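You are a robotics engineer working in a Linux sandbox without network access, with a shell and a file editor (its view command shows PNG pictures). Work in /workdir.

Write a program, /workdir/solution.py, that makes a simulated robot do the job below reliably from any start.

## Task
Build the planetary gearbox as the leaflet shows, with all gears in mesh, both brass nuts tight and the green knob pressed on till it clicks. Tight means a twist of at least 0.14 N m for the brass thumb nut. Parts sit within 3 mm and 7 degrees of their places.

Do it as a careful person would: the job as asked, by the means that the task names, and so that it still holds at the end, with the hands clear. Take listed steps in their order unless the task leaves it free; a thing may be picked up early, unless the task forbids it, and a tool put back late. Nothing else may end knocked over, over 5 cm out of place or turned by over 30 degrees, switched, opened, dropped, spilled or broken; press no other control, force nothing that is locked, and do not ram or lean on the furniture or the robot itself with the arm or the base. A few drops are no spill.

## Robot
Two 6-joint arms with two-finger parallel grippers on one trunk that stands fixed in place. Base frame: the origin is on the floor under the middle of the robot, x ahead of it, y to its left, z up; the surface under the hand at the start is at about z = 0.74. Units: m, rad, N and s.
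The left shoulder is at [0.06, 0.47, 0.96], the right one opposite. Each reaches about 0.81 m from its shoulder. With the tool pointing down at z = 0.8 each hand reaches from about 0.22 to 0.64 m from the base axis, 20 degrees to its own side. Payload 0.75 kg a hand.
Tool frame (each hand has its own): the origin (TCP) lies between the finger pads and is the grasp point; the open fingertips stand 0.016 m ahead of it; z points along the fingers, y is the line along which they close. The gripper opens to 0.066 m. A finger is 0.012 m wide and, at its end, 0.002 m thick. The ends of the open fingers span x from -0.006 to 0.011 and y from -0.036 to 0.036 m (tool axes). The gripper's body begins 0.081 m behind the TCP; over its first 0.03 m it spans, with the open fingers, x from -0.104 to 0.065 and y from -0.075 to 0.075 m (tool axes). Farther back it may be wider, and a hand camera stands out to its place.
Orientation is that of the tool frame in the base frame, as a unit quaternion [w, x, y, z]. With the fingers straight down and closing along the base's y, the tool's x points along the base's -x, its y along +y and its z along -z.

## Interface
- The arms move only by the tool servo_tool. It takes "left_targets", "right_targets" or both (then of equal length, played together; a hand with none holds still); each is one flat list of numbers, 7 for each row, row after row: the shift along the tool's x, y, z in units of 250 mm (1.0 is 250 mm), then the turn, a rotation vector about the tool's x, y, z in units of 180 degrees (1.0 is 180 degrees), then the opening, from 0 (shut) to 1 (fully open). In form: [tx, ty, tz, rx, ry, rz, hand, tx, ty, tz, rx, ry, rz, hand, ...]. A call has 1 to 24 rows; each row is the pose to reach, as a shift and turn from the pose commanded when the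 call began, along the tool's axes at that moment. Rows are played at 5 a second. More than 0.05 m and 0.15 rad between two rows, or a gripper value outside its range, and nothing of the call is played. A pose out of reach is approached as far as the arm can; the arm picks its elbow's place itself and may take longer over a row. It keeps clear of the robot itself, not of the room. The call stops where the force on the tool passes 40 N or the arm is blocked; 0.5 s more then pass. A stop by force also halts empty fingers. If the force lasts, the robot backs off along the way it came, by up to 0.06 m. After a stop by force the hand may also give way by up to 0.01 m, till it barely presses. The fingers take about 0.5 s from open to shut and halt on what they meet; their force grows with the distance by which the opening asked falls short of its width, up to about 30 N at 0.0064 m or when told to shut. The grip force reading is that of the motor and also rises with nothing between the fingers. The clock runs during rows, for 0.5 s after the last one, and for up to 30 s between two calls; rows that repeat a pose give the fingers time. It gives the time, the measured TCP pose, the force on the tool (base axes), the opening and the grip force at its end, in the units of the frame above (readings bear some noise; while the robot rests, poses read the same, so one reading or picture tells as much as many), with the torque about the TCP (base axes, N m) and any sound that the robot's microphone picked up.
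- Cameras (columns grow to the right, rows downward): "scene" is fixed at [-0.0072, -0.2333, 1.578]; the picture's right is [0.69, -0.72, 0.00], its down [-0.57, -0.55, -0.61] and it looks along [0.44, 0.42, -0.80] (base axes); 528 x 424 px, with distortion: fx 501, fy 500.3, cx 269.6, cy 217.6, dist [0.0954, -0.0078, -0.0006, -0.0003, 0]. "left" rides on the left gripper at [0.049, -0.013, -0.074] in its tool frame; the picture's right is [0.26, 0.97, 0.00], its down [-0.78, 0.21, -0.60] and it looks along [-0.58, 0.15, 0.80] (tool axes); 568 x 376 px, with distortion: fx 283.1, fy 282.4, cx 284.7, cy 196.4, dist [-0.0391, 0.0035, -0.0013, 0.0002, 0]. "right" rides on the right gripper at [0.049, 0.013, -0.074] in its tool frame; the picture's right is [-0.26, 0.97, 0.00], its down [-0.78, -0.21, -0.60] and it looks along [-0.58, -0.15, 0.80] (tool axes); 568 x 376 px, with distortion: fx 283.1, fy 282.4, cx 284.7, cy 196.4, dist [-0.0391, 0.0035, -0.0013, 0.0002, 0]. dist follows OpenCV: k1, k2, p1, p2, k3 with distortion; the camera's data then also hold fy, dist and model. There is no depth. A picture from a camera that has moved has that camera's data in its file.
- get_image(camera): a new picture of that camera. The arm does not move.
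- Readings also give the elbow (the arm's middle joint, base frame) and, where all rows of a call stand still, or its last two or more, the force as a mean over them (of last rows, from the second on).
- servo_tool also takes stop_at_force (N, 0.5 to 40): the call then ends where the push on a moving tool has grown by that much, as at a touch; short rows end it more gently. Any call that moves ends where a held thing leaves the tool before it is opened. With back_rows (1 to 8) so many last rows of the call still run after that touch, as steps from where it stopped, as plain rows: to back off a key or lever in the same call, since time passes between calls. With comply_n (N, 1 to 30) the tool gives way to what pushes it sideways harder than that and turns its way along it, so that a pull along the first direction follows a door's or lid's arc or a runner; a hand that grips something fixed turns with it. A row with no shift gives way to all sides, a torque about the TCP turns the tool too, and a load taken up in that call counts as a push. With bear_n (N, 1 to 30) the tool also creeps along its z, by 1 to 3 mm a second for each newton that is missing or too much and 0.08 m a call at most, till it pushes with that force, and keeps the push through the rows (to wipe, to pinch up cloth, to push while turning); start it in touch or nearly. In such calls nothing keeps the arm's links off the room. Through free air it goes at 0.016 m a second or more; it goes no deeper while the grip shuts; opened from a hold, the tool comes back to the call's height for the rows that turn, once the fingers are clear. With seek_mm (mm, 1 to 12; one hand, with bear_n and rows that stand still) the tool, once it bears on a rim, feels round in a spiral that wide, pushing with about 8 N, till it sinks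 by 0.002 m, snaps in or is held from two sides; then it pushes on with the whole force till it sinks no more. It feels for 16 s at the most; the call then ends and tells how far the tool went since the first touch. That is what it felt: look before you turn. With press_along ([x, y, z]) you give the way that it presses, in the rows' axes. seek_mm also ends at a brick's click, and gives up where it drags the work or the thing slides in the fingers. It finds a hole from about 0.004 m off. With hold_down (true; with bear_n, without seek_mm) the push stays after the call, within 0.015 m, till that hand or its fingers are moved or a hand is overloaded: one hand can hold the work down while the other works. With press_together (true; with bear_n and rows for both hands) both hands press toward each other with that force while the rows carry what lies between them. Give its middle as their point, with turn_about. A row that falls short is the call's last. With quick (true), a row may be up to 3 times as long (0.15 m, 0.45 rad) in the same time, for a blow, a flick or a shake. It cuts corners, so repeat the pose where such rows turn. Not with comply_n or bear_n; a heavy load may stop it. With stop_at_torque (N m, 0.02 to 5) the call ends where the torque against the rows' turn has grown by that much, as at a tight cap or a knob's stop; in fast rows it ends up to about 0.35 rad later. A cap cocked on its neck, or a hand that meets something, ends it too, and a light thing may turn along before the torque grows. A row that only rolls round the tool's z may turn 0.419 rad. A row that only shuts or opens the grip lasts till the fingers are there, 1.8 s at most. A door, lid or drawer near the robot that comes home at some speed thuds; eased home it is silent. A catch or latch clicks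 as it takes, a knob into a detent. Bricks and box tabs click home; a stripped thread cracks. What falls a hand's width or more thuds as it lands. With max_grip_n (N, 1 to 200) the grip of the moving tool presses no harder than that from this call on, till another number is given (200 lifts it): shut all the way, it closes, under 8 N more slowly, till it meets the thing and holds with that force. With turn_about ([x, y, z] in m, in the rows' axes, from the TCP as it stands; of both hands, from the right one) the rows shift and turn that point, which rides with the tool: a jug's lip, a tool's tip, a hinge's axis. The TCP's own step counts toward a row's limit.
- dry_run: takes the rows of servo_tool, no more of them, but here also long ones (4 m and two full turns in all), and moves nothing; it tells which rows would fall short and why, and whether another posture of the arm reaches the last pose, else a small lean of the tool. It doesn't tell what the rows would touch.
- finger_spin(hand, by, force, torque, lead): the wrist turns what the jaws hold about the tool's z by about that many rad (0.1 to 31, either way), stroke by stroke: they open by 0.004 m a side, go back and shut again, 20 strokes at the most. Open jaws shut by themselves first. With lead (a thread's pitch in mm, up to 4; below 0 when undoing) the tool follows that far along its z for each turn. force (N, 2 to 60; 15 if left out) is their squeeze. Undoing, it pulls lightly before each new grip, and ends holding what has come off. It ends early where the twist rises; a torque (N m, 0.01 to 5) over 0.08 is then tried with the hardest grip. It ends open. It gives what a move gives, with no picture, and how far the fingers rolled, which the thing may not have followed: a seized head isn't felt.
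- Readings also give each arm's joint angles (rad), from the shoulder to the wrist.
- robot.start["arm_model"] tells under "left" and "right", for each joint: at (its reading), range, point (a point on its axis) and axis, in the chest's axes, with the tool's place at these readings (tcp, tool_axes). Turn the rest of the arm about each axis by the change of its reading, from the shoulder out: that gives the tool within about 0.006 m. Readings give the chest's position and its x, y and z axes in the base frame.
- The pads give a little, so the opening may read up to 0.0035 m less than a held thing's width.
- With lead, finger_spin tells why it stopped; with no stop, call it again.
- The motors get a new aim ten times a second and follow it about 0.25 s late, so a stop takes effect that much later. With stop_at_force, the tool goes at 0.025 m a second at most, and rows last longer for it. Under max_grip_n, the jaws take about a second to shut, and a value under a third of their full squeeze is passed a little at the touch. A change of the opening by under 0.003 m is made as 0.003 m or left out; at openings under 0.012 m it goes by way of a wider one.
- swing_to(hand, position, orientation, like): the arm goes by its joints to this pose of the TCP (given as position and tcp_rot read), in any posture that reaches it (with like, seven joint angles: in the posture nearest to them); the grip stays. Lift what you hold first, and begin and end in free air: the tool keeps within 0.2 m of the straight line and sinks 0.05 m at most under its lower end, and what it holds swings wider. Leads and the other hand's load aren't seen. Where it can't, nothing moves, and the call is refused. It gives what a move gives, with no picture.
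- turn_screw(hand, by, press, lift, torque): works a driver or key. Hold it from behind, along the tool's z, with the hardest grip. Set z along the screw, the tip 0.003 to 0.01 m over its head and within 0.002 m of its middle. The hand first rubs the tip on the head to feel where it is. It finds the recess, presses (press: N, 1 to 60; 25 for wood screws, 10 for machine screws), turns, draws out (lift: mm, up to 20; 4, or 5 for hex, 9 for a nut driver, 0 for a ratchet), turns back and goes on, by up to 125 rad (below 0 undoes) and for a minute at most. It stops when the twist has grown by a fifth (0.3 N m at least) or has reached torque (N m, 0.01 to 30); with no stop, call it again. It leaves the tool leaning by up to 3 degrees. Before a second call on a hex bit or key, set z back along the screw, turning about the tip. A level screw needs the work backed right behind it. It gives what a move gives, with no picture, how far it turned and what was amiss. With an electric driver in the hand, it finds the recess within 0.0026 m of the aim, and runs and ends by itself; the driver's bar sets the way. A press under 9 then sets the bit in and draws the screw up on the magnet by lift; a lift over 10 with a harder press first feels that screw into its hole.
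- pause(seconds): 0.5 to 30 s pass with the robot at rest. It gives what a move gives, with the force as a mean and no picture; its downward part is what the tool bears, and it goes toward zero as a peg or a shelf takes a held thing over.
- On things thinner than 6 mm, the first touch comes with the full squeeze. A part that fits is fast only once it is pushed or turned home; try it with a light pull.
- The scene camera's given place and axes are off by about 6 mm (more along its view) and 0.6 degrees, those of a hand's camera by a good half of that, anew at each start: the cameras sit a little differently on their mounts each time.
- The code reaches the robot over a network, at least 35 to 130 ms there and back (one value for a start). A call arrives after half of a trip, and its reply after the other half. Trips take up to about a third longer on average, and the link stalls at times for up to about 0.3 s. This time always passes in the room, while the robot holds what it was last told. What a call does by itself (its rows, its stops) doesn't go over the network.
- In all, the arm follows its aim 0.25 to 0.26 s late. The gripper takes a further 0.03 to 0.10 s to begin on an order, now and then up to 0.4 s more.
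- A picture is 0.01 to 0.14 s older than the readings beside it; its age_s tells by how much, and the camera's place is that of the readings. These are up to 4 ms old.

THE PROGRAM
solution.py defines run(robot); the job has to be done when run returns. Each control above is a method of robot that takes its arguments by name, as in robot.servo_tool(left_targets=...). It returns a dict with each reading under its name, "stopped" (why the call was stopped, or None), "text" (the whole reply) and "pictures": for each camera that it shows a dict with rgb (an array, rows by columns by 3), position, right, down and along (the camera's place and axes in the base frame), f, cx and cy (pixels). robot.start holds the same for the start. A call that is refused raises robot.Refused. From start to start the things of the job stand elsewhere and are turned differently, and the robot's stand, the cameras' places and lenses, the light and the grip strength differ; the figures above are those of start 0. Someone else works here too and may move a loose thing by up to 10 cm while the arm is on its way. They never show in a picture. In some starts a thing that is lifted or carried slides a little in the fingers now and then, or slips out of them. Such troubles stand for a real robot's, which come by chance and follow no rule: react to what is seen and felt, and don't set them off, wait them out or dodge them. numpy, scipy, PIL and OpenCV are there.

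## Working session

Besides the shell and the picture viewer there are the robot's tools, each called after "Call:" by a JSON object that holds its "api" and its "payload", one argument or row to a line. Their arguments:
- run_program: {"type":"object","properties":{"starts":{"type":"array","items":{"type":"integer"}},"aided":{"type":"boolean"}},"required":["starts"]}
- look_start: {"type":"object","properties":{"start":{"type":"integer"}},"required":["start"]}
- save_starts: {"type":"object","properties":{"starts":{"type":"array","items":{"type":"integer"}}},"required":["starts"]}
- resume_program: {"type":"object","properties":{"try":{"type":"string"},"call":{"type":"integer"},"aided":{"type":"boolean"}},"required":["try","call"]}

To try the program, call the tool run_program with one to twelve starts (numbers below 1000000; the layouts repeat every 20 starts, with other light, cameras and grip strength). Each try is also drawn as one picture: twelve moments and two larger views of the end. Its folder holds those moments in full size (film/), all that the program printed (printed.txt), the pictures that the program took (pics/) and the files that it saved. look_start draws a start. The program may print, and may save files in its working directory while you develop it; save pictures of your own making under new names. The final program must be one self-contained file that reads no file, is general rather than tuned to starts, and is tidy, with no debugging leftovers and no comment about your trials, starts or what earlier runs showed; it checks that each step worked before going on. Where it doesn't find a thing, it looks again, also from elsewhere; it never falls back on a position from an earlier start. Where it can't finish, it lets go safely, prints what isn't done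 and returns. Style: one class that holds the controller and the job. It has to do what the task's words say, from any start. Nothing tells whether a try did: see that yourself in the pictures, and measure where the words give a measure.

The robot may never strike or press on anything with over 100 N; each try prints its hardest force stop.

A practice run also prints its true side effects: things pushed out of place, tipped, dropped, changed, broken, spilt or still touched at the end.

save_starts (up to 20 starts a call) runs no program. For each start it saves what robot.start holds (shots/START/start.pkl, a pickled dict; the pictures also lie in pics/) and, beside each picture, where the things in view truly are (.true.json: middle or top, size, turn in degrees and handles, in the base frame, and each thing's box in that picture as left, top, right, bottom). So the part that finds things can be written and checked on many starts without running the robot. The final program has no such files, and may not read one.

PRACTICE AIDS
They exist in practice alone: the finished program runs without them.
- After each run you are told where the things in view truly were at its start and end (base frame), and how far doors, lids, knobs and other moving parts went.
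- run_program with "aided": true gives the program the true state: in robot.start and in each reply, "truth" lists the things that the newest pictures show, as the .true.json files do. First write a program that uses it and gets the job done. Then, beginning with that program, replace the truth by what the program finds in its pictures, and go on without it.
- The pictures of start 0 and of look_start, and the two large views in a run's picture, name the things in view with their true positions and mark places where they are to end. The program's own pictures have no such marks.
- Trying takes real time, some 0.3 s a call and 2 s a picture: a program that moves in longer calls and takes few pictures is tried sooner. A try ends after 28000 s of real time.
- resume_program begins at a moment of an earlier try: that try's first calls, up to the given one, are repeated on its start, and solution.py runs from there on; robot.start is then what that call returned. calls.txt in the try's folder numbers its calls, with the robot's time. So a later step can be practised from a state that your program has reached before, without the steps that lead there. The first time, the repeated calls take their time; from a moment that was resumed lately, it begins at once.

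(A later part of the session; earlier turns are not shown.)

```bash
cd /workdir; cat src/k_job.py
```

```text
    # ------------------------------------------------------------ the job

    def of_kind(self, kind):
        return [part for part in self.parts if part.kind == kind]

    def next_part(self):
        return next((part for part in self.parts if not part.done), None)

    def bearer(self, part):
        kind = {"axle": "carrier", "planet": "carrier", "knob": "sun"}.get(part.kind)
        return self.of_kind(kind)[0] if kind else self.housing

    def bearing_of(self, part):
        """The direction in which a part lies from the middle of the housing, and its turn there."""
        local = inv(self.housing.pose) @ part.pose
        return np.arctan2(local[1, 3], local[0, 3]), heading(local)

    def seats(self, part):
        """The poses that a part may take in the gearbox, with its teeth set to mesh."""
        kind, base = part.kind, self.bearer(part).pose
        if kind == "carrier":
            seats = shift(z=7) @ about(2, np.arange(0, 120, 10) * DEG)
        elif kind == "axle":
            seats = about(2, THIRDS) @ shift(ORBIT, 0, 9)
        elif kind == "planet":
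            phase = TOOTH / 2 - 3 * heading(inv(self.housing.pose) @ base)
            seats = about(2, THIRDS) @ shift(ORBIT, 0, 17) @ turn(z=phase)
        elif kind == "sun":
            phases = [2 * way - spin + TOOTH / 2 for way, spin in map(self.bearing_of, self.of_kind("planet"))]
            seats = [shift(z=17) @ turn(z=mean_angle(phases, TOOTH))]
        elif kind == "nut":
            seats = [shift(0, side * STUD, 47) for side in SIDES]
        else:
            seats = [shift(z={"bearing": 6, "ring": 24, "cover": 38, "knob": 35.5}[kind])]
        taken = [other.pose[:2, 3] for other in self.of_kind(kind) if other.parent and other is not part]
        return np.array([seat for seat in base @ np.array(seats)
                         if all(np.hypot(*(seat[:2, 3] - place)) > 15 for place in taken)])

    def home(self, part):
        """The seat nearest to a part, facing as nearly like the part as it may."""
        seat = min(self.seats(part), key=lambda seat: np.hypot(*(seat[:2, 3] - part.pose[:2, 3])))
        spin = heading(inv(seat) @ part.pose)
        return seat @ turn(z=spin - (wrap(spin, KEYED[part.kind]) if part.kind in KEYED else 0))

    def misfit(self, part):
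        """How far a part's middle is aside from its seat and above it, and how the part is tilted."""
        middle = shift(*part.shape.middle)
        off = gap(self.home(part) @ middle, part.pose @ middle)
        return np.hypot(*off[:2]), off[2], np.hypot(*off[3:5])

    def seated(self, part):
        """Tells if a part is seen to sit in its seat; if so, the filter takes it to sit just there."""
        (aside, height, slant), fits = self.misfit(part), FITS[part.kind]
        #~ if aside < 20: say("  left", aside, height, slant * 57, err(self, part))
        fast = aside < 9 and (part.left < THREAD - 1.5 or part.kind == "knob" and self.clicked)
        if not (fast or aside < fits.aside and -9 < height < fits.seated and slant < fits.slant):
            return False
        rise = max(0.0, part.left - SPARE) * (part.kind == "nut")
        self.loosen(part, (aside, aside, abs(height - rise), slant, slant, 0))
        self.pin(part, lifted(self.home(part), rise), (0.1, 0.1, 9 if part.kind == "knob" else 0.1, 0.005, 0.005, 9),
                 self.bearer(part))
        self.loosen(part, (0, 0, 0.5 * (part.kind == "nut"), 0, 0, 0))
        part.parent = self.bearer(part)
        return True

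    def let_go(self, arm):
        """Lets go of the held part, and makes sure that it has stayed in its seat."""
        part = arm.held
        self.release(arm)
        if not (self.sees(arm, part, 0.2) and self.seated(part) or self.inspect(part) and self.seated(part)):
            part.done = False
            raise RuntimeError(f"the {part.kind} is not seen in its place")

    def halfway(self, part):
        """Tells if a part has stuck on its way into its seat, so that pushing is safer than pulling."""
        (aside, height, slant), fits = self.misfit(part), FITS[part.kind]
        if part.kind == "nut":  # one that has caught its thread would lift the whole gearbox
            return aside < 5 and height < 12 and slant < 25 * DEG
        return not part.pushed and aside < 3 and slant < 12 * DEG and fits.seated < height < fits.entry - 1

    def mismatch(self, planet):
        """How far a planet's teeth are turned from where they suit the ring's."""
        way, spin = self.bearing_of(planet)
        return wrap(spin + 2 * way - TOOTH / 2, TOOTH)

    def set_teeth(self, arm):
        """Turns the held planet on its axle, and swings the carrier by it, till all planets suit the ring."""
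        part, others = arm.held, [planet for planet in self.of_kind("planet") if planet.parent]
        for _ in range(8):
            self.jostle()
            self.track(arm)
            swing, own = -mean_angle([self.mismatch(planet) for planet in others], TOOTH) / 3, self.mismatch(part)
            #~ say("   teeth", swing * 57, own * 57, np.array([self.mismatch(p) * 57 for p in others]), self.pressure(arm))
            if max(3 * abs(swing), abs(own)) < 0.55 * MESH_PLAY:
                break
            move = swing * np.cross(UP, part.pose[:3, 3] - self.housing.pose[:3, 3])
            self.nudge(arm, 0.8 * move * [1, 1, 0], -0.8 * (own + 2 * swing), part.grip[:3, 3])

    def check_teeth(self):
        """Makes sure that no planet's teeth are in the ring's way; corrects them by the odd one out."""
        planets = self.of_kind("planet")
        for _ in range(5):
            self.jostle(2)
            self.views_of([carry(self.housing.pose, (0, 0, 38))] * 2, 150)
            misses = np.array([self.mismatch(planet) for planet in planets])
            #~ say("  teeth", 57 * misses)
            if np.abs(misses).max() < MESH_PLAY:
                return
            arm = self.take_in_place(planets[np.abs(wrap(misses - mean_angle(misses, TOOTH), TOOTH)).argmax()])
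            self.set_teeth(arm)
            self.let_go(arm)
        raise RuntimeError("the planets' teeth stay in the ring's way")

    def mount(self, part):
        """Takes a part from wherever it is to its place in the gearbox, and makes it fast there."""
        if part.kind == "ring":
            self.check_teeth()
        self.find(part)
        if part.idling or not self.seated(part):
            part.left, part.pushed, part.idling, self.clicked = THREAD, self.halfway(part), False, False
            if part.pushed:
                arm = self.take_in_place(part)
                self.lower(arm, np.zeros(2))
            else:
                seat = self.fetch(part)
                arm = part.arm
                #~ snapshot(self, "held " + part.kind); self.seat_now = seat
                self.insert(arm, seat)
            #~ snapshot(self, "in " + part.kind)
            if part.kind == "planet":
                self.set_teeth(arm)
            if part.kind == "knob":
                self.press_on(arm)
            self.let_go(arm)
        if part.kind == "nut":
            #~ snapshot(self, "on nut")
            self.screw_down(part)
        if part.kind == "knob" and not self.clicked:
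            self.press_again(part)
        part.done = True
        #~ snapshot(self, part.kind)

    def press_again(self, knob):
        """Takes a new grip on the knob where it sits, and presses it."""
        arm = self.take_in_place(knob)
        self.press_on(arm)
        self.let_go(arm)
        if not self.clicked:
            raise RuntimeError("the knob has not clicked")

    def clear_hands(self):
        """Lifts the working hand away, and has it put down what it holds."""
        for arm in self.arms:
            if not arm.parked:
                if not arm.held and arm.order < 5:
                    self.set_opening(arm, min(WIDE, arm.opening + 8))
                self.glide(arm, backed(self.hand(arm), 30), 5)
            if arm.held:
                self.may_slide(arm, 3)
                self.track(arm)
                self.put_aside(arm)

    def assemble(self):
        """Mounts the parts in the leaflet's order, trying again after mishaps."""
        mishaps, shaken = [], False
        while self.next_part():
            part = self.next_part()
            try:
                if shaken:
                    self.clear_hands()
                    self.look_over(8)
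                shaken, self.intent = False, None
                self.mount(part)
            except Exception as trouble:
                #~ say("TROUBLE", trouble, "" if type(trouble) is RuntimeError else traceback.format_exc()); snapshot(self, "trouble")
                mishaps, shaken = mishaps + [part.slot], True
                if self.intent is not None:
                    self.setbacks.append(self.intent)
                if mishaps.count(part.slot) > 7 or len(mishaps) > 25:
                    raise
                print(f"Trying again: {trouble}.")

    def look_over(self, amount):
        """Two pictures of the gearbox, after it may have been jostled by this much."""
        self.jostle(amount)
        return self.views_of([carry(self.housing.pose, (0, 0, 50))] * 2, 190)

    def unseen(self):
        """The parts on top of the gearbox that a last look does not show in their places."""
        views = self.look_over(2)
        return [part for part in self.parts if part.kind in ("ring", "cover", "nut", "knob")
                and max(shown(view, part) for view in views) < 0.2]

    def build(self):
        """Does the whole job, leaves the hands clear and says how it went."""
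        try:
            self.take_stock()
            #~ snapshot(self, "found")
            self.assemble()
            for part in self.unseen():
                part.done = False
        except Exception as trouble:
            #~ say("FATAL", traceback.format_exc())
            print(f"Giving up: {trouble}.")
        finally:
            self.withdraw()
            undone = [part.kind for part in self.parts if not part.done]
            print(f"Not done: {', '.join(undone)}." if undone else "The gearbox is built.")

    def withdraw(self):
        """Lets go of whatever is held, and parks both arms."""
        for _ in range(3):
            try:
                self.clear_hands()
                for arm in self.arms:
                    if not arm.parked:
                        self.park(arm)
                return
            except Exception as trouble:
                print(f"While withdrawing: {trouble}.")


def run(robot):
    GearboxBuilder(robot).build()
```

```bash
cd /workdir; cat src/e_take.py; cat src/i_find.py; cat src/j_nuts.py
```

```text
# ---------------------------------------------------------------- grips

# Where each kind can be gripped: the hand's turns about the part's axis (degrees), the point
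# between the fingers, the width there, and where the tips may be from that point (aside, beyond, cost).
DEEP = ((0, 2.5, 0), (0, 0, 0.4))
SITES = {
    "bearing": [([0], (0, 0, 6.5), 26, ((0, 1.5, 0), (0, 0.6, 0.4), (3, 2, 0.3), (-3, 2, 0.3)))],
    "carrier": [([0], (18, 0, 12), 16, DEEP)],
    "axle": [([0], (0, 0, 17), 10, DEEP), ([0], (0, 0, 14), 10, ((0, 0, 0.6),))],
    "planet": [([0], (0, 0, 8), 34.4, DEEP)],
    "ring": [(range(25, 160, 10), (0, 48.7, 7), 10.8, DEEP)],
    "sun": [([0, 10, 20], (0, 0, 30), 12, DEEP), ([0], (0, 0, 15), 34.4, ((0, 2, 1.2),))],
    "cover": [(range(0, 180, 15), (0, 0, 11), 26.2, ((0, 3.5, 0), (0, 1.5, 0.3), (0, 0.5, 0.8))),
              (range(25, 160, 10), (0, 50.5, 5), 7, ((0, 1, 1.5),))],
    "nut": [([0], (0, 0, 8.5), 20.5, DEEP), ([0], (0, 0, 7), 20.5, ((0, 0, 0.6),))],
    "knob": [([0], (0, 0, 7.5), 31.2, DEEP)],
}
# The tilts, besides upright, in which a kind can be laid down for a new grip.
LYING = {"axle": [90], "nut": [90], "knob": [90], "sun": [29]}
STEEPEST = np.cos(63 * DEG)


def make_grips(kind, shape):
    """The ways to hold a part: hand poses in the part's frame, with their widths and costs."""
    hands, widths, costs = [], [], []
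    leans = np.arange(-180, 180, 5) * DEG
    for angles, point, width, depths in SITES[kind]:
        rolls = about(2, [0, np.pi] if any(point[:2]) else [0])
        turns = (about(2, np.array(angles) * DEG)[:, None, None] @ shift(*point) @ rolls[:, None] @ DOWN
                 @ about(1, leans)).reshape(-1, 4, 4)
        tips, rest = hand_skin(width + 2.5)
        points = np.vstack([tips + (1.5, 0, 0), tips - (1.5, 0, 0), rest])
        for aside, depth, cost in depths:
            poses = np.array([hand for hand in turns @ shift(aside, 0, depth)
                              if not filled(shape, carry(hand, points)).any()])
            hands.append(poses)
            widths += [width] * len(poses)
            costs += [cost] * len(poses)
    return Record(hands=np.vstack(hands), widths=np.array(widths), costs=np.array(costs, float))


def likenesses(kind, shape, where=np.eye(4)):
    """The moves, in its own frame, after which a part at this pose looks the same."""
    level = 0 if PERIODS[kind] else np.arctan2(where[2, 1], where[2, 0])
    spins = about(2, level + np.arange(0, 2 * np.pi - 0.01, PERIODS[kind] or 10 * DEG))
    if kind in TWO_FACED:
        return np.r_[spins, spins @ shift(z=shape.hi[2]) @ turn(y=np.pi)]
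    return spins


def resting_turns(kind):
    """The turns in which a part stays put on a level top."""
    upright = about(2, np.arange(0, PERIODS[kind] or 0.1, 15 * DEG))
    lying = [turn(z=a * DEG) @ turn(y=t * DEG) for t in LYING.get(kind, []) for a in range(0, 360, 30)]
    return np.array([*upright, *lying])


def leaning(hands, free):
    """How much farther than this angle the hands lean from straight down."""
    return np.maximum(np.arccos(np.clip(-hands[:, 2, 2], -1, 1)) - free, 0)


def backing(hand):
    """The way up that keeps a thing between the open fingers."""
    return unit(UP - hand[:3, 1] * hand[2, 1])


def backed(hand, distance):
    return shift(*distance * backing(hand)) @ hand


def snags(shape, where, hand, width):
    """Tells if the fingers would meet an overhang of a part on their way down to this pose on it."""
    tips = hand_skin(width + 5)[0]
    way = np.arange(4, 26, 3)[:, None, None] * backing(hand)
    return filled(shape, carry(inv(where), carry(hand, np.r_[tips + (2, 0, 0), tips - (2, 0, 0)]) + way)).any()


PICK_PLAY, PLACE_PLAY, REGRIP = 9.0, 3.0, 2.5
# The turn by which the seat of a kind repeats, where its turn matters.
TOOTH = 30 * DEG
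KEYED = {"planet": TOOTH, "ring": np.pi, "sun": TOOTH, "cover": np.pi}
MESH_PLAY = 5.5 * DEG  # the chamfers of the ring turn a planet into mesh from this far off
# For each kind, heights above its place: where it first meets what guides it there, where it may be
# let go, and up to where it counts as seated (a nut or the knob stands proud till it is made fast);
# then how far aside and how tilted it may seem at that height, where it can only be in its place.
FITS = {kind: Record(entry=entry, drop=drop, seated=seated, aside=aside, slant=slant * DEG)
        for kind, entry, drop, seated, aside, slant in (
            ("bearing", 5, 3, 4, 3, 6.5), ("carrier", 7, 1.5, 3.5, 4, 6.5), ("axle", 8, 1.5, 6, 7, 30),
            ("planet", 16, 2, 4, 5, 10), ("ring", 30, 2, 2.2, 4, 6.5), ("sun", 14, 1, 4, 4, 8),
            ("cover", 23, 3, 2.5, 4, 6.5), ("nut", 7.8, 6.3, 9.5, 3.5, 14), ("knob", 11, 4, 8.2, 3.5, 12))}
# Turning a nut: the fingers' opening, the step of a stroke and the thread's pitch.
NUT_GAP, NOTCH, PITCH = 30.0, 6 * DEG, 1.0
SPARE = 1.2
THREAD = 6.1 + SPARE  # the advance that a nut is given: its way down the stud and some to spare
SNUG, TIGHT = 0.09, 0.15  # N m

    # ------------------------------------------------------------ finding

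    def rest(self, part):
        """If a part lies about level on the board or the table, takes it to lie just so."""
        lying = 90 in LYING.get(part.kind, []) and abs(part.pose[2, 2]) < 0.4
        if lying:
            self.reframe(part, turn(z=np.arctan2(part.pose[2, 1], part.pose[2, 0])))
        shape, where = self.shapes[part.kind], part.pose
        axis = unit(where[:3, 2] * [1, 1, 0]) if lying else np.sign(where[2, 2]) * UP
        middle = carry(where, shape.middle)
        level = shift(*middle) @ turn(*np.cross(where[:3, 2], axis)) @ shift(*-middle) @ where
        afloat = hold_on(shape, level, narrowed(np.minimum(self.ground, 0), 2))
        if where[:3, 2] @ axis > np.cos(9 * DEG) and abs(afloat) < 3:
            sigma = (0.2, 99, 99, 9, 0.01, 9) if lying else (99, 99, 0.1, 0.002, 0.002, 9)
            self.pin(part, lifted(level, -afloat), sigma)

    def settle_on(self, part, score, where):
        self.put(part, where, (1.5, 1.5, 1.5, 0.08, 0.08, 0.08))
        self.rest(part)
        part.score, part.missed = score, 0

    def views_of(self, points, distance):
        """Pictures of these points, each from another side."""
        views, shun = [], []
        arm = min(self.arms, key=lambda arm: self.viewpoint(arm, points[0], distance)[1] + 0.3 * arm.parked)
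        for point in points:
            where, cost = self.viewpoint(arm, point, distance, shun)
            if cost < 20:
                self.travel(arm, where, WIDE)
                views.append(self.look(arm))
                shun.append(unit(point - views[-1].pose[:3, 3]))
        return views

    def candidates(self, part, views, count, near=None):
        """Fits of a part at the likeliest places that these pictures show, the best first."""
        if not views:
            return []
        for view in views:
            if view.bare is None:
                read_floor(view, self.board)
        others = [other for other in self.known() if other is not part]
        found = clues(part.kind, views, others, self.ground)
        if near is None:
            found.sort(key=lambda clue: self.times(self.blanks, part, clue[1:3]))
        else:
            found = [clue for clue in found if 6 < np.hypot(*(clue[1:3] - near[:2])) < 45]
            found = [(1, *near[:2], cue) for cue in range(len(CUES[part.kind][1]))] + found
        fits = [best_pose(part.kind, self.shapes, clue, views, [self.board] + others, self.terrain(without=part))
                for clue in found[:count]]
        kept = []
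        for score, where in sorted(fits, key=lambda found: -found[0]):
            spot = carry(where, part.shape.middle)
            if not self.phantom(part, where) and all(np.hypot(*(spot - other)[:2]) > 9 for _, _, other in kept):
                kept.append((score * 0.7 ** (self.times(self.blanks, part, spot) * (near is None)), where, spot))
        return sorted((found[:2] for found in kept), key=lambda found: -found[0])

    def times(self, notes, part, spot):
        """How many of these notes are about this kind of part at this spot."""
        return sum(kind == part.kind and np.hypot(*(place[:2] - spot[:2])) < 10 for kind, place in notes)

    def phantom(self, part, where):
        """Tells if the fingers have twice failed to get hold of anything where a part seems to lie."""
        return self.times(self.misgrips, part, carry(where, part.shape.middle)) > 1

    def inspect(self, part):
        """Takes a close look at where a part is thought to be, and fits it anew; tells if it is there."""
        spot = carry(part.pose, part.shape.middle)
        self.loosen(part, (1, 1, 1, 0.05, 0.05, 0.05))
        views = self.views_of([spot] * 2, 135 + part.shape.hi[1])
        others = [other for other in self.scene() if other is not part]
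        guesses = [part.pose]
        if part is self.next_part() and np.hypot(*(self.home(part)[:2, 3] - spot[:2])) < 15:
            guesses.append(self.home(part))
        fits = [trial(part.kind, self.shapes, where, views, others, (1, 1, 1, 0.03, 0.03, 0.03), (4, 2.5))
                for where in guesses]
        fits[1:] = [(1.08 * score, where) for score, where in fits[1:]]  # of like fits, the seat is the likelier
        fits += self.candidates(part, views, 2 + (part.kind == "axle"), spot)
        #~ old = part.pose; part.pose = max(fits, key=lambda found: found[0])[1]; say("  inspect", part.kind, np.array([f[0] for f in fits]), err(self, part)); part.pose = old
        fits = [(score, where) for score, where in fits
                if score > least_score(part.kind, where) * 0.88 ** part.searches and not self.phantom(part, where)]
        if not fits:
            self.blanks.append((part.kind, spot))
            self.forget(part)
            return False
        self.settle_on(part, *max(fits, key=lambda found: found[0]))
        return True

    def wider_views(self, part, effort):
        """Ever wider sets of pictures in which to look for a part."""
        if effort and part.last is not None:
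            around = np.minimum(part.last[:2] + spun(box(-45, 45, -45, 45), 0.8), (90, np.inf))
            yield self.views_of(np.c_[around, np.zeros(4)], 250)
        yield self.overview
        for distance in (235, 190) * (effort > 1):
            self.overview = [view for arm in self.arms for view in self.survey(arm, distance)]
            yield self.overview

    def guesses(self, part, effort):
        """The poses in which a lost part may lie, with their scores, as the search goes on."""
        for views in self.wider_views(part, effort):
            fits = self.candidates(part, views, 20 if part.kind == "axle" else 4)
            yield from fits[:1] + [found for found in fits[1:3] if found[0] > 0.5 * PLAUSIBLE]
        if effort > 1:
            yield from ((0, seat) for seat in self.seats(part)[:1 if part.kind == "carrier" else None])

    def locate(self, part, effort):
        """Makes sure of where a part lies, and searches for it if it is not there; tells if it was found.

        With effort 0 it searches the pictures at hand, with 1 the part's surroundings, with 2 everywhere.
        """
        if part.pose is not None and self.inspect(part):
            return True
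        last = part.last
        for score, where in self.guesses(part, effort):
            self.settle_on(part, score, where)
            if self.inspect(part):
                return True
            part.last = last
        return False

    def catch_up(self, sought):
        """Finds anew the other loose parts that pictures have ceased to show, as when someone has moved them."""
        for part in self.parts:
            if part is not sought and part.pose is not None and not part.parent and part.missed > 1:
                #~ say("MISSED", part.kind, err(self, part))
                self.locate(part, 1)

    def find(self, part):
        self.catch_up(part)
        if not self.locate(part, 2):
            part.searches += 1
            raise RuntimeError(f"the {part.kind} is nowhere to be seen")
        self.catch_up(part)

    def take_stock(self):
        """Calibrates both arms, surveys the table and finds all the parts."""
        self.find_board()
        self.overview = [view for arm in self.arms[::-1] for view in [self.calibrate(arm)] + self.survey(arm)]
        for kind in CUES:
            parts = [part for part in self.parts if part.kind == kind]
            fits = self.candidates(parts[0], self.overview, 24 if kind == "axle" else len(parts) + 1)
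            for part, (score, where) in zip(parts, fits):
                if score > 0.5 * PLAUSIBLE:
                    self.settle_on(part, score, where)
                    #~ say("found", kind, score, err(self, part))
            for part in parts:
                if part.score < 1.1 * PLAUSIBLE:
                    self.locate(part, 0)

    # ------------------------------------------------------------ screwing and pressing

    def easy_run(self, arm, hands, maps, bend):
        """The longest unbroken run of these hand poses that an arm can follow with ease, its elbow so much bent."""
        q = self.joints(arm, hands)
        smooth = np.r_[True, np.abs(np.diff(q, axis=0)).max(1) < 0.3]
        easy = (self.hand_costs(arm, hands, NUT_GAP, maps) < 2.4) & smooth & (q[:, 2] > bend)
        ends = np.flatnonzero(np.r_[True, ~easy, True])
        k = np.diff(ends).argmax()
        return hands[ends[k]:ends[k + 1] - 1]

    def stroke_round(self, nut):
        """The arm with the longest clockwise stroke round a nut, and its hand poses about the origin.

        The straighter the elbow, the more the joints' friction reads as a force, which stops the arm.
        """
        centre, maps, strokes = shift(*self.home(nut)[:3, 3]), self.obstacles(nut), []
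        for bend in (1.0, 0.9, 0.8):
            for arm in self.arms:
                for lean in np.r_[0, -45:-14:5] * DEG:
                    #~ if FORCE_LEAN and abs(lean / DEG) < FORCE_LEAN: continue
                    hands = (shift(z=6.5 + 4 * abs(np.sin(lean))) @ about(2, -np.arange(110) * NOTCH)
                             @ DOWN @ turn(y=lean) @ shift(z=2))
                    run = inv(centre) @ self.easy_run(arm, centre @ hands, maps, bend)[:46]
                    strokes.append((len(run) - 6 * abs(lean), arm, run))
            arm, run = max(strokes, key=lambda stroke: stroke[0])[1:]
            if len(run) > 10:
                break
        if len(run) < 4:
            raise RuntimeError("no hand can turn the nut")
        return arm, run

    def leave(self, arm, nut):
        """Lifts the open fingers off a nut. It centres them first, as they would drag the work along."""
        hand = self.hand(arm)
        off = carry(inv(hand), carry(nut.pose, nut.shape.middle))
        if abs(off[1]) > 2.5 and np.linalg.norm(off) < 22:
            self.glide(arm, hand @ shift(y=off[1]))
        self.glide(arm, backed(self.hand(arm), 25), 5)

    def straddle(self, arm, nut, hand):
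        """Sets the open fingers round a nut, unless they stand there already; hand is from the nut."""
        def target():
            return shift(*nut.pose[:3, 3]) @ hand

        self.jostle()
        off = gap(target(), self.hand(arm))
        if np.linalg.norm(off[:3]) > 6 or np.linalg.norm(off[3:]) > 0.1:
            self.leave(arm, nut)
            if not self.travel(arm, backed(target(), 22), NUT_GAP):
                raise RuntimeError("the hand does not get to the nut")
        self.sees(arm, nut)
        off = self.hand(arm)[:3, 3] - target()[:3, 3]
        if np.hypot(*off[:2]) > 1.8 or not -1.5 < off[2] < 2.2:
            self.reach_down(arm, target)

    def stroke(self, arm, nut, hands, **options):
        """Grips a nut, turns it along these hand poses, lets go and turns back; tells if the torque stopped it."""
        self.straddle(arm, nut, hands[0])
        self.shut(arm)
        if abs(arm.opening - 19.4) > 2:
            self.set_opening(arm, NUT_GAP)
            raise RuntimeError("the fingers did not close on the nut")
        centre, start = carry(nut.pose, (0, 0, 8)), self.hand(arm)
        to_wrist = unit(carry(arm.shoulder @ forward(arm.q + arm.zeros), (0, 0, -WRIST)) - centre)
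        axis = to_wrist if to_wrist[2] > np.cos(3 * DEG) else UP
        path = np.array([shift(*centre - UP * (PITCH * angle / (2 * np.pi) + 0.8 * min(angle, 1)))
                         @ turn(*-angle * axis) @ shift(*-centre) @ start for angle in NOTCH * np.arange(len(hands))])

        def reached():
            return np.argmin([np.linalg.norm(gap(hand, self.hand(arm))[3:]) for hand in path])

        stopped = self.drive(arm, self.joints(arm, path[1:]), free=False, **options)
        height, advance = gap(self.home(nut), nut.pose)[2], PITCH * reached() * NOTCH / (2 * np.pi)
        #~ say("  stroke", reached() * 6, (stopped or "")[-75:-60], arm.opening, arm.twist, round(arm.force), (self.hand(arm)[:3, 3] - path[reached(), :3, 3]).round(1), nut.left, height, nut_truth(self, nut))
        self.set_opening(arm, NUT_GAP, 2)
        for _ in range(3):
            if not self.drive(arm, self.joints(arm, path[reached()::-1])):
                break
        nut.left = max(nut.left, height + 0.8 if height > 2 else 0) - advance
        nut.pose = lifted(nut.pose, -np.clip(height, 0, advance))
        self.loosen(nut, (0, 0, 0.1 + 0.4 * advance, 0, 0, 0))
        return "torque" in (stopped or "")

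    def screw_down(self, nut):
        """Runs a nut down its stud and pulls it up till the pads slip, which takes more than the twist asked for.

        An upright hand feels the twist. A leaning one cannot, beside the friction of its joints;
        it goes by the nut's height and gives it more turns than its thread holds, the last in short strokes.
        """
        arm, hands = self.stroke_round(nut)
        upright = tilt(hands[0] @ DOWN) < 0.01
        #~ say("== screw", arm.name, len(hands) * 6 - 6, lean(hands[0]), self.joints(arm, shift(*nut.pose[:3, 3]) @ hands)[:, 2].min())
        self.travel(arm, backed(shift(*nut.pose[:3, 3]) @ hands[0], 22), NUT_GAP)
        for count in range(int(12 * 60 / (len(hands) - 1)) + 18):
            nut.idling = count * (len(hands) - 1) > 3.5 * 60 and nut.left > THREAD - 1
            if nut.left <= 0 or nut.idling:
                break
            if not upright:
                self.stroke(arm, nut, hands[:max(10, int((nut.left - SPARE - 0.2) * 60))])
            elif self.stroke(arm, nut, hands, stop_at_torque=SNUG):
                self.stroke(arm, nut, hands[:7])
                if self.stroke(arm, nut, hands[:7], stop_at_torque=TIGHT):
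                    nut.left = 0
        for _ in range(3 * (upright and nut.left <= 0)):
            self.stroke(arm, nut, hands[:7])
        self.leave(arm, nut)
        if nut.left > 0:
            raise RuntimeError("the nut does not go down")

    def press_on(self, arm):
        """Presses the held knob down ever harder, till it clicks; the shoulder presses, the rest stays put."""
        start = arm.q.copy()
        for _ in range(12):
            if self.clicked or self.pressure(arm) > 28:
                break
            arm.fine = arm.fine + np.where(np.arange(6) == 1, 0.009, 0.4 * (start - arm.q))
            if self.finish(arm, [arm.fine], arm.q):
                break
            #~ say("  press", self.pressure(arm), self.clicked)
```

```bash
cd /workdir; cat dev/t44.py; PYTHONPATH=dev:$PYTHONPATH python dev/t44.py 39 | tail -80; ls runs | tail -30
```

```text
import glob,re,numpy as np,collections,sys
R=collections.defaultdict(list)
for f in sorted(glob.glob('runs/0*/said.txt')):
    if int(f[5:8])<int(sys.argv[1]) or f[5:8] in('040','043','044','047'): continue
    L=open(f).read().split('\n')
    for i,l in enumerate(L):
        m=re.match(r'\[(\d+)\] SNAP held (\w+)',l)
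        if m:
            j=next(j for j in range(i,len(L)) if 'SNAP in' in L[j] or 'TROUBLE' in L[j] or j==len(L)-1)
            ins=[x for x in L[i:j] if '    in [' in x]
            if not ins: continue
            H=[float(re.search(r'\] (\S+) ',x[x.index(' in ['):]).group(1)) for x in ins]
            k=next((k for k in range(j,len(L)) if re.match(r'\[\d+\] SNAP (trouble|%s)$'%m.group(2),L[k])),j)
            R[m.group(2)].append((1+sum(b>a+3 for a,b in zip(H,H[1:])),H[-1],len(H),f[5:-9],m.group(1),'FAIL' if 'TROUBLE' in L[j] else 'later' if 'trouble' in L[k] else ''))
lim=dict(bearing=3.5,carrier=2,axle=2,planet=2.5,ring=2.5,sun=1.5,cover=3.5,nut=8.1,knob=6.5)
for k,v in R.items():
    print(k,len(v),dict(collections.Counter(r[0] for r in v)),'steps',np.percentile([r[2] for r in v],[50,90,100]))
    for r in v:
        if r[1]>lim[k] or r[5] or r[0]>2: print('    ',r)
bearing 34 {1: 32, 2: 1, 3: 1} steps [ 9.  11.7 55. ]
     (1, 3.61, 24, '042_start152', '75', 'FAIL')
     (3, 3.81, 55, '048_start201', '127', 'FAIL')
carrier 32 {1: 32} steps [ 9. 11. 22.]
axle 96 {1: 90, 2: 3, 5: 1, 7: 1, 3: 1} steps [ 8. 10. 52.]
     (5, -0.04, 42, '039_start117', '196', '')
     (7, 1.99, 52, '039_start128', '204', '')
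     (3, 6.33, 29, '048_start201', '615', '')
planet 97 {1: 96, 2: 1} steps [11. 13. 23.]
ring 35 {1: 34, 2: 1} steps [19.  24.2 34. ]
     (2, 10.38, 34, '048_start201', '1046', 'later')
     (1, 9.93, 27, '048_start201', '1235', 'later')
     (1, 9.3, 34, '048_start201', '1405', 'later')
     (1, 11.76, 23, '048_start201', '1578', 'later')
sun 31 {1: 31} steps [10. 12. 14.]
cover 31 {1: 31} steps [14. 16. 17.]
     (1, 38.61, 6, '041_start146', '686', 'FAIL')
nut 60 {1: 58, 2: 2} steps [ 8. 12. 33.]
     (2, 8.57, 33, '048_start207', '1155', '')
knob 30 {1: 30} steps [11.  14.1 18. ]
042_start152
042_start154
042_start162
042_start163
042_start164
042_start169
043_start120
044_start127
045_start200
045_start201
045_start202
045_start203
045_start204
045_start205
045_start206
045_start207
047_start15
047_start201
047_start207
047_start305
047_start317
047_start318
048_start15
048_start201
048_start207
048_start302
048_start306
048_start309
048_start310
048_start316
```

```bash
cd /workdir; awk '/SNAP held axle/{c++} c==3' runs/048_start201/said.txt | head -75 | cut -c1-190
```

```text
[615] SNAP held axle
[619]   sees axle 0.60 err [-1.9  0.2  0.2] true [28. 14. 53.] tilt 2/1
[621]   sees axle 0.66 err [-2.3  0.8  0.8] true [29. 15. 44.] tilt 3/3
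[621]    in [-0.2  -1.71] 16.61 -0.01 tilt 2.60 F -0.02 0
[623]   sees axle 0.66 err [-2.   0.5  1. ] true [29. 14. 42.] tilt 4/4
[623]    in [-0.24 -0.61] 14.74 -0.02 tilt 4.01 F -0.23 0
[625]   sees axle 0.62 err [-2.   0.7  0.5] true [28. 13. 36.] tilt 5/3
[625]    in [0.93 0.04] 8.34 -0.02 tilt 5.06 F -0.29 0
[627]   sees axle 0.67 err [-2.   1.1  0.3] true [29. 13. 36.] tilt 5/4
[627]    in [-0.09 -0.25] 8.16 -0.02 tilt 5.20 F 1.08 0
[629]   sees axle 0.68 err [-1.9  1.2  0.3] true [29. 14. 36.] tilt 6/4
[629]    in [-0.09 -1.34] 8.10 -0.03 tilt 5.77 F 0.02 0
[631]   sees axle 0.69 err [-2.4  1.1  0.1] true [30. 14. 36.] tilt 6/4
[631]    in [-0.43 -1.42] 7.98 -0.03 tilt 6.11 F 0.38 0
[633]   sees axle 0.64 err [-2.3  1.1  0.9] true [30. 14. 35.] tilt 6/4
[633]    in [-0.4  -1.43] 7.78 -0.03 tilt 6.29 F 0.94 0
[635]   sees axle 0.65 err [-2.9  1.4  0.8] true [31. 14. 35.] tilt 7/4
[635]    in [-0.58 -1.85] 7.67 -0.03 tilt 6.75 F 2.48 1
[637]   sees axle 0.66 err [-3.   1.   0.4] true [31. 14. 35.] tilt 7/4
[637]    in [-0.2  -1.64] 7.34 -0.03 tilt 6.89 F 2.70 2
[639]   sees axle 0.67 err [-2.8  1.3  0.5] true [30. 13. 35.] tilt 7/4
[639]    in [ 0.58 -1.32] 7.38 -0.03 tilt 6.68 F 3.39 3
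[641]   sees axle 0.58 err [-2.3  1.6 -0.6] true [28. 14. 44.] tilt 0/11
[641]    in [ 1.1  -1.95] 15.26 -0.00 tilt 0.46 F 0.13 0
[643]   sees axle 0.66 err [-2.3  1.1 -0.5] true [28. 14. 40.] tilt 1/11
[643]    in [ 1.21 -1.52] 11.35 -0.00 tilt 0.68 F 0.27 0
[645]   sees axle 0.65 err [-2.3  0.9 -0.6] true [28. 13. 36.] tilt 0/11
[645]    in [ 1.15 -0.26] 7.20 -0.00 tilt 0.61 F -1.39 0
[647]   sees axle 0.66 err [-2.4  1.2 -0.8] true [29. 14. 36.] tilt 1/11
[647]    in [ 0.17 -1.63] 7.01 -0.00 tilt 0.61 F 0.17 0
[649]   sees axle 0.67 err [-2.3  1.  -0.1] true [29. 14. 35.] tilt 1/12
[649]    in [ 0.2  -1.34] 6.72 -0.00 tilt 0.72 F 0.50 0
[651]   sees axle 0.66 err [-2.1  1.  -0.3] true [29. 14. 35.] tilt 1/12
[651]    in [ 0.14 -1.15] 6.51 -0.00 tilt 0.77 F 1.23 0
[653]   sees axle 0.67 err [-2.3  1.  -0.4] true [29. 14. 35.] tilt 1/12
[653]    in [ 0.5 -1.2] 6.41 -0.00 tilt 0.87 F 2.17 1
[655]   sees axle 0.67 err [-2.3  1.2 -0.5] true [29. 14. 35.] tilt 1/12
[655]    in [ 0.65 -1.3 ] 6.34 -0.00 tilt 1.10 F 2.40 2
[657]   sees axle 0.61 err [-2.1  1.6 -0.6] true [29. 14. 35.] tilt 1/12
[657]    in [ 0.5  -1.66] 6.25 -0.00 tilt 1.12 F 3.41 3
[659]   sees axle 0.63 err [-2.9  1.1 -0.7] true [31. 11. 45.] tilt 0/13
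[659]    in [-0.95  1.76] 16.10 0.00 tilt 0.25 F -0.07 0
[661]   sees axle 0.56 err [-2.   1.6 -0.3] true [29. 11. 41.] tilt 0/13
[661]    in [0.23 1.22] 12.53 -0.00 tilt 0.26 F -0.59 0
[663]   sees axle 0.66 err [-2.6  1.7 -0.5] true [30.  9. 36.] tilt 0/13
[663]    in [-0.03  3.22] 7.29 0.00 tilt 0.29 F -0.29 0
[665]   sees axle 0.62 err [-2.7  1.1 -0.7] true [31. 11. 36.] tilt 0/13
[665]    in [-1.06  2.  ] 7.12 -0.00 tilt 0.26 F 0.42 0
[667]   sees axle 0.53 err [-2.4  1.1 -0.8] true [31. 12. 36.] tilt 1/13
[667]    in [-1.44  1.02] 6.99 -0.00 tilt 0.73 F 2.26 1
[669]   sees axle 0.62 err [-1.9  1.7 -1.1] true [31. 12. 36.] tilt 1/13
[669]    in [-1.93  0.37] 6.72 -0.00 tilt 1.14 F 1.04 0
[671]   sees axle 0.57 err [-2.3  1.9 -1.1] true [31. 12. 36.] tilt 1/13
[671]    in [-1.53  0.14] 6.67 -0.00 tilt 1.19 F 1.34 0
[673]   sees axle 0.63 err [-2.3  1.3 -1.2] true [30. 12. 36.] tilt 1/12
[673]    in [-0.52  0.29] 6.58 -0.01 tilt 1.05 F 2.08 1
[675]   sees axle 0.60 err [-1.9  1.7 -1.3] true [30. 12. 36.] tilt 1/12
[675]    in [-0.85 -0.13] 6.49 -0.01 tilt 1.06 F 3.34 2
[677]   sees axle 0.61 err [-2.4  1.7 -1.4] true [30. 12. 36.] tilt 1/12
[677]    in [-0.3  -0.25] 6.33 -0.01 tilt 1.11 F 3.37 3
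[677] SNAP in axle
[681]   sees axle 0.22 err [ 29.8 -10.2  22.4] true [-2. 24. 11.] tilt 3/90
[681]   left 0.80 5.21 2.82 err [ 29.8 -10.2  22.4] true [-2. 24. 11.] tilt 3/90
[681] SNAP axle
[685]   inspect planet [0.52 0.55] err [-0.2 -0.   0.2] true [ -49. -165.    7.] tilt 1/0
[685] == planet right 30.00 0.56 True [ 0.62 -1.08  5.83]
[688]   sees planet 0.54 err [ 0.  -0.3  0. ] true [ -49. -165.    7.] tilt 0/0
[690]   sees planet 0.55 err [ 0.  -0.2  0. ] true [ -49. -165.    7.] tilt 0/0
[691]    reach [0.84 0.26] 7.27 0.26
[692]    reach [1.41 0.92] 2.07 -0.40
[693]    reach [-0.93 -0.05] 2.13 -0.65
[694]    reach [ 0.07 -0.9 ] 0.06 -0.42
[695]   sees planet 0.52 err [ 0.1 -0.   0. ] true [ -49. -165.    7.] tilt 0/0
[695]   at [ 0.03 -0.54 -0.81  0.34  0.01  0.12]
[696]   shut 33.50 34.40 [-0.05 -0.05 -0.37  0.28  0.14  0.1 ]
```

```bash
cd /workdir; awk '/SNAP held bearing/{c++} c==1' runs/048_start201/said.txt | grep -v sees | head -75 | cut -c1-170; awk '/SNAP held bearing/{c++} c==1' runs/042_start152/said.txt | grep -v sees | head -45 | cut -c1-170
```

```text
[127] SNAP held bearing
[134]    in [-0.53 -0.8 ] 14.56 0.00 tilt 0.38 F 0.23 0
[136]    in [ 0.43 -0.12] 11.47 -0.00 tilt 0.18 F -0.44 0
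[138]    in [ 0.1  -0.29] 9.12 -0.00 tilt 0.51 F -1.39 0
[140]    in [0.62 0.08] 6.30 -0.00 tilt 0.92 F -1.64 0
[142]    in [0.55 0.95] 4.33 -0.00 tilt 1.90 F 1.29 0
[144]    in [-0.56 -0.49] 3.94 -0.00 tilt 2.04 F 1.21 0
[146]    in [-0.15 -0.52] 3.79 -0.00 tilt 2.87 F 2.71 1
[148]    in [-0.03 -0.45] 3.65 -0.00 tilt 3.53 F 2.67 2
[150]    in [ 0.03 -0.4 ] 3.46 -0.00 tilt 3.63 F 3.60 3
[152]    in [-0.03 -0.44] 3.54 -0.00 tilt 3.50 F 3.96 4
[154]    in [-0.09 -0.45] 3.64 -0.00 tilt 3.40 F 3.91 5
[156]    in [-0.07 -0.43] 3.85 -0.00 tilt 3.57 F 4.45 6
[158]    in [ 0.1  -0.33] 3.95 -0.00 tilt 3.94 F 2.90 7
[160]    in [ 0.02 -0.34] 4.01 -0.00 tilt 3.80 F 3.75 8
[162]    in [-0.   -0.34] 4.05 -0.00 tilt 3.73 F 3.61 9
[164]    in [-0.03 -0.32] 3.97 -0.00 tilt 3.43 F 3.51 10
[166]    in [-0.07 -0.35] 4.15 -0.00 tilt 3.28 F 2.08 11
[168]    in [ 0.03 -0.33] 4.21 -0.00 tilt 3.87 F 4.55 12
[170]    in [ 0.96 -0.27] 11.77 -0.00 tilt 0.47 F -0.73 0
[172]    in [ 0.16 -0.35] 10.19 0.00 tilt 0.60 F 0.62 0
[174]    in [1.03 0.03] 6.68 0.00 tilt 0.87 F 0.81 0
[176]    in [-0.07 -1.79] 5.84 0.00 tilt 1.25 F 1.38 0
[178]    in [ 0.38 -0.13] 4.37 0.00 tilt 0.78 F 2.53 1
[180]    in [ 0.45 -0.33] 4.32 0.00 tilt 1.05 F 0.95 0
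[182]    in [-0.68 -0.46] 4.26 0.00 tilt 1.24 F 2.55 1
[184]    in [-0.22 -0.48] 4.40 0.00 tilt 1.50 F 2.90 2
[186]    in [-0.27 -0.48] 4.45 0.00 tilt 1.51 F 4.24 3
[188]    in [-0.64 -0.47] 4.34 0.00 tilt 1.55 F 4.13 4
[190]    in [-0.07 -0.45] 4.55 -0.00 tilt 2.08 F 4.05 5
[192]    in [-0.18 -0.41] 4.40 -0.00 tilt 1.97 F 2.68 6
[194]    in [-0.25 -0.38] 4.40 0.00 tilt 1.63 F 3.29 7
[196]    in [-0.23 -0.32] 4.39 -0.00 tilt 1.76 F 4.97 8
[198]    in [-0.16 -0.32] 4.32 -0.00 tilt 1.81 F 2.82 9
[200]    in [ 0.37 -0.28] 4.44 -0.00 tilt 2.00 F 2.85 10
[202]    in [ 0.43 -0.3 ] 4.48 -0.00 tilt 2.16 F 4.53 11
[204]    in [ 0.37 -0.28] 4.46 -0.00 tilt 2.29 F 5.59 12
[206]    in [0.52 0.76] 11.05 -0.00 tilt 0.21 F 0.05 0
[208]    in [-1.12  0.96] 11.32 0.00 tilt 1.45 F -0.18 0
[210]    in [-1.07  1.89] 8.61 0.00 tilt 1.78 F -0.18 0
[212]    in [1.09 0.39] 5.03 0.00 tilt 1.69 F -0.21 0
[214]    in [-0.11  0.3 ] 4.27 0.00 tilt 2.35 F 2.70 1
[216]    in [-0.52  0.15] 4.22 0.00 tilt 3.11 F 2.01 2
[218]    in [-0.46  0.28] 4.13 0.00 tilt 3.53 F 0.55 0
[220]    in [-0.62  0.21] 4.07 0.01 tilt 5.14 F 1.98 1
[222]    in [-0.89  0.07] 4.08 0.01 tilt 6.97 F 3.56 2
[224]    in [-1.28 -0.06] 3.95 0.01 tilt 9.78 F 2.55 3
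[226]    in [-1.49 -0.07] 3.74 0.01 tilt 11.82 F 2.25 4
[228]    in [-1.62 -0.02] 3.64 0.01 tilt 13.23 F 2.26 5
[230]    in [-1.61 -0.07] 3.48 0.02 tilt 13.91 F 2.75 6
[232]    in [-1.62 -0.04] 3.47 0.02 tilt 14.32 F 3.92 7
[234]    in [-1.62 -0.  ] 3.46 0.02 tilt 14.52 F 2.84 8
[236]    in [-1.5   0.04] 3.47 0.02 tilt 14.49 F 3.03 9
[238]    in [-1.12  0.19] 3.75 0.02 tilt 14.08 F 4.17 10
[240]    in [-1.02  0.21] 3.71 0.02 tilt 13.89 F 3.56 11
[242]    in [-0.8   0.24] 3.81 0.02 tilt 13.18 F 4.63 12
[242] TROUBLE the bearing does not go in 
[242] SNAP trouble
[247]    reach [0.02 0.9 ] 4.71 0.14
[248]    reach [ 0.65 -0.24] 1.19 -0.60
[249]    reach [-0.15 -0.09] 1.05 -0.89
[250]    reach [-0.89 -1.44] 2.50 -0.14
[251]    reach [-0.44  0.47] 1.00 -0.37
[252]    reach [-0.02 -1.08] 0.89 0.22
[253]    reach [ 0.06 -0.92] 0.70 -0.03
[266]   inspect bearing [0.46 0.39] err [-0.4  0.2 -1.1] true [-108.   31.    4.] tilt 7/0
[266] == bearing right -29.98 2.83 True [0.74 0.15 5.2 ]
[272]    reach [-0.39 -1.25] 9.06 -0.35
[273]    reach [ 0.28 -0.69] 4.34 0.57
[274]    reach [-1.02 -1.03] 4.87 0.51
[275]    reach [-1.25 -0.97] 1.75 -0.27
[276]    reach [0.85 1.32] -2.09 0.33
[277]    reach [ 0.05 -0.17] -2.19 -1.64
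[278]    reach [-0.04 -0.33] 6.38 -0.01
[279]    reach [-0.67 -2.16] 5.99 0.73
[75] SNAP held bearing
[80]    in [ 0.17 -0.06] 10.84 0.00 tilt 0.53 F -0.19 0
[82]    in [0.09 0.14] 8.85 -0.00 tilt 0.92 F -1.46 0
[84]    in [ 0.44 -0.14] 6.57 -0.00 tilt 1.22 F -0.54 0
[86]    in [0.34 0.07] 5.26 -0.00 tilt 1.48 F 0.02 0
[88]    in [-0.01  0.57] 4.53 -0.00 tilt 1.69 F 0.08 0
[90]    in [-0.2   0.55] 3.84 -0.00 tilt 1.98 F 4.47 1
[92]    in [-0.78  0.88] 4.33 -0.00 tilt 2.45 F 4.38 2
[94]    in [-1.01  0.45] 3.56 -0.00 tilt 3.84 F 2.48 3
[96]    in [-1.03  0.31] 3.33 -0.00 tilt 5.01 F 2.30 4
[98]    in [-0.98  0.19] 2.57 -0.00 tilt 7.58 F 5.25 5
[100]    in [-0.76  0.3 ] 2.54 -0.01 tilt 9.80 F 5.78 6
[102]    in [-0.84  0.34] 2.72 -0.01 tilt 11.00 F 1.76 0
[104]    in [-1.03  0.44] 2.94 -0.01 tilt 11.60 F 4.98 1
[106]    in [-1.06  0.43] 3.22 -0.01 tilt 12.22 F 4.44 2
[108]    in [-0.98  0.25] 3.22 -0.01 tilt 12.39 F 2.92 3
[110]    in [-1.03  0.29] 3.35 -0.01 tilt 12.94 F 4.91 4
[112]    in [-1.01  0.2 ] 3.45 -0.01 tilt 12.91 F 3.31 5
[114]    in [-1.05  0.24] 3.35 -0.01 tilt 12.96 F 5.39 6
[116]    in [-1.05  0.23] 3.58 -0.01 tilt 12.92 F 3.39 7
[118]    in [-0.94  0.1 ] 3.55 -0.01 tilt 12.20 F 2.84 8
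[120]    in [-0.84  0.08] 3.59 -0.01 tilt 11.82 F 3.99 9
[122]    in [-0.88  0.1 ] 3.53 -0.01 tilt 11.56 F 5.18 10
[124]    in [-0.81  0.05] 3.62 -0.01 tilt 11.21 F 4.81 11
[126]    in [-0.79  0.08] 3.61 -0.01 tilt 11.21 F 4.80 12
[126] TROUBLE the bearing does not go in 
[126] SNAP trouble
[131]    reach [-1.39 -1.47] 6.62 -0.17
[132]    reach [ 0.82 -1.06] 1.80 -0.42
[133]    reach [ 0.77 -1.26] 0.71 0.58
[134]    reach [-0.5   0.75] 0.80 0.01
[135]    reach [-0.47  0.75] 0.71 1.08
[147]   inspect bearing [0.58 0.61 0.14] err [0.3 0.2 0.1] true [-108.   29.    4.] tilt 1/0
[147] == bearing right 10.00 0.29 True [0.26 0.04 5.02]
[155]    reach [0.75 2.12] 4.88 -0.16
[156]    reach [0.57 0.98] -0.02 -0.65
[157]   at [-0.59  0.96 -0.29 -0.05 -0.29 -0.  ]
[158]   shut 24.60 26 [-0.64  0.78 -0.19 -0.06 -0.16  0.  ]
[160]   grip 24.60 [-0.43  0.63 -0.89 -0.15 -0.39 -1.56]
[160]   place 0.16 True [-0.56 -0.05  9.01] 9.55
```

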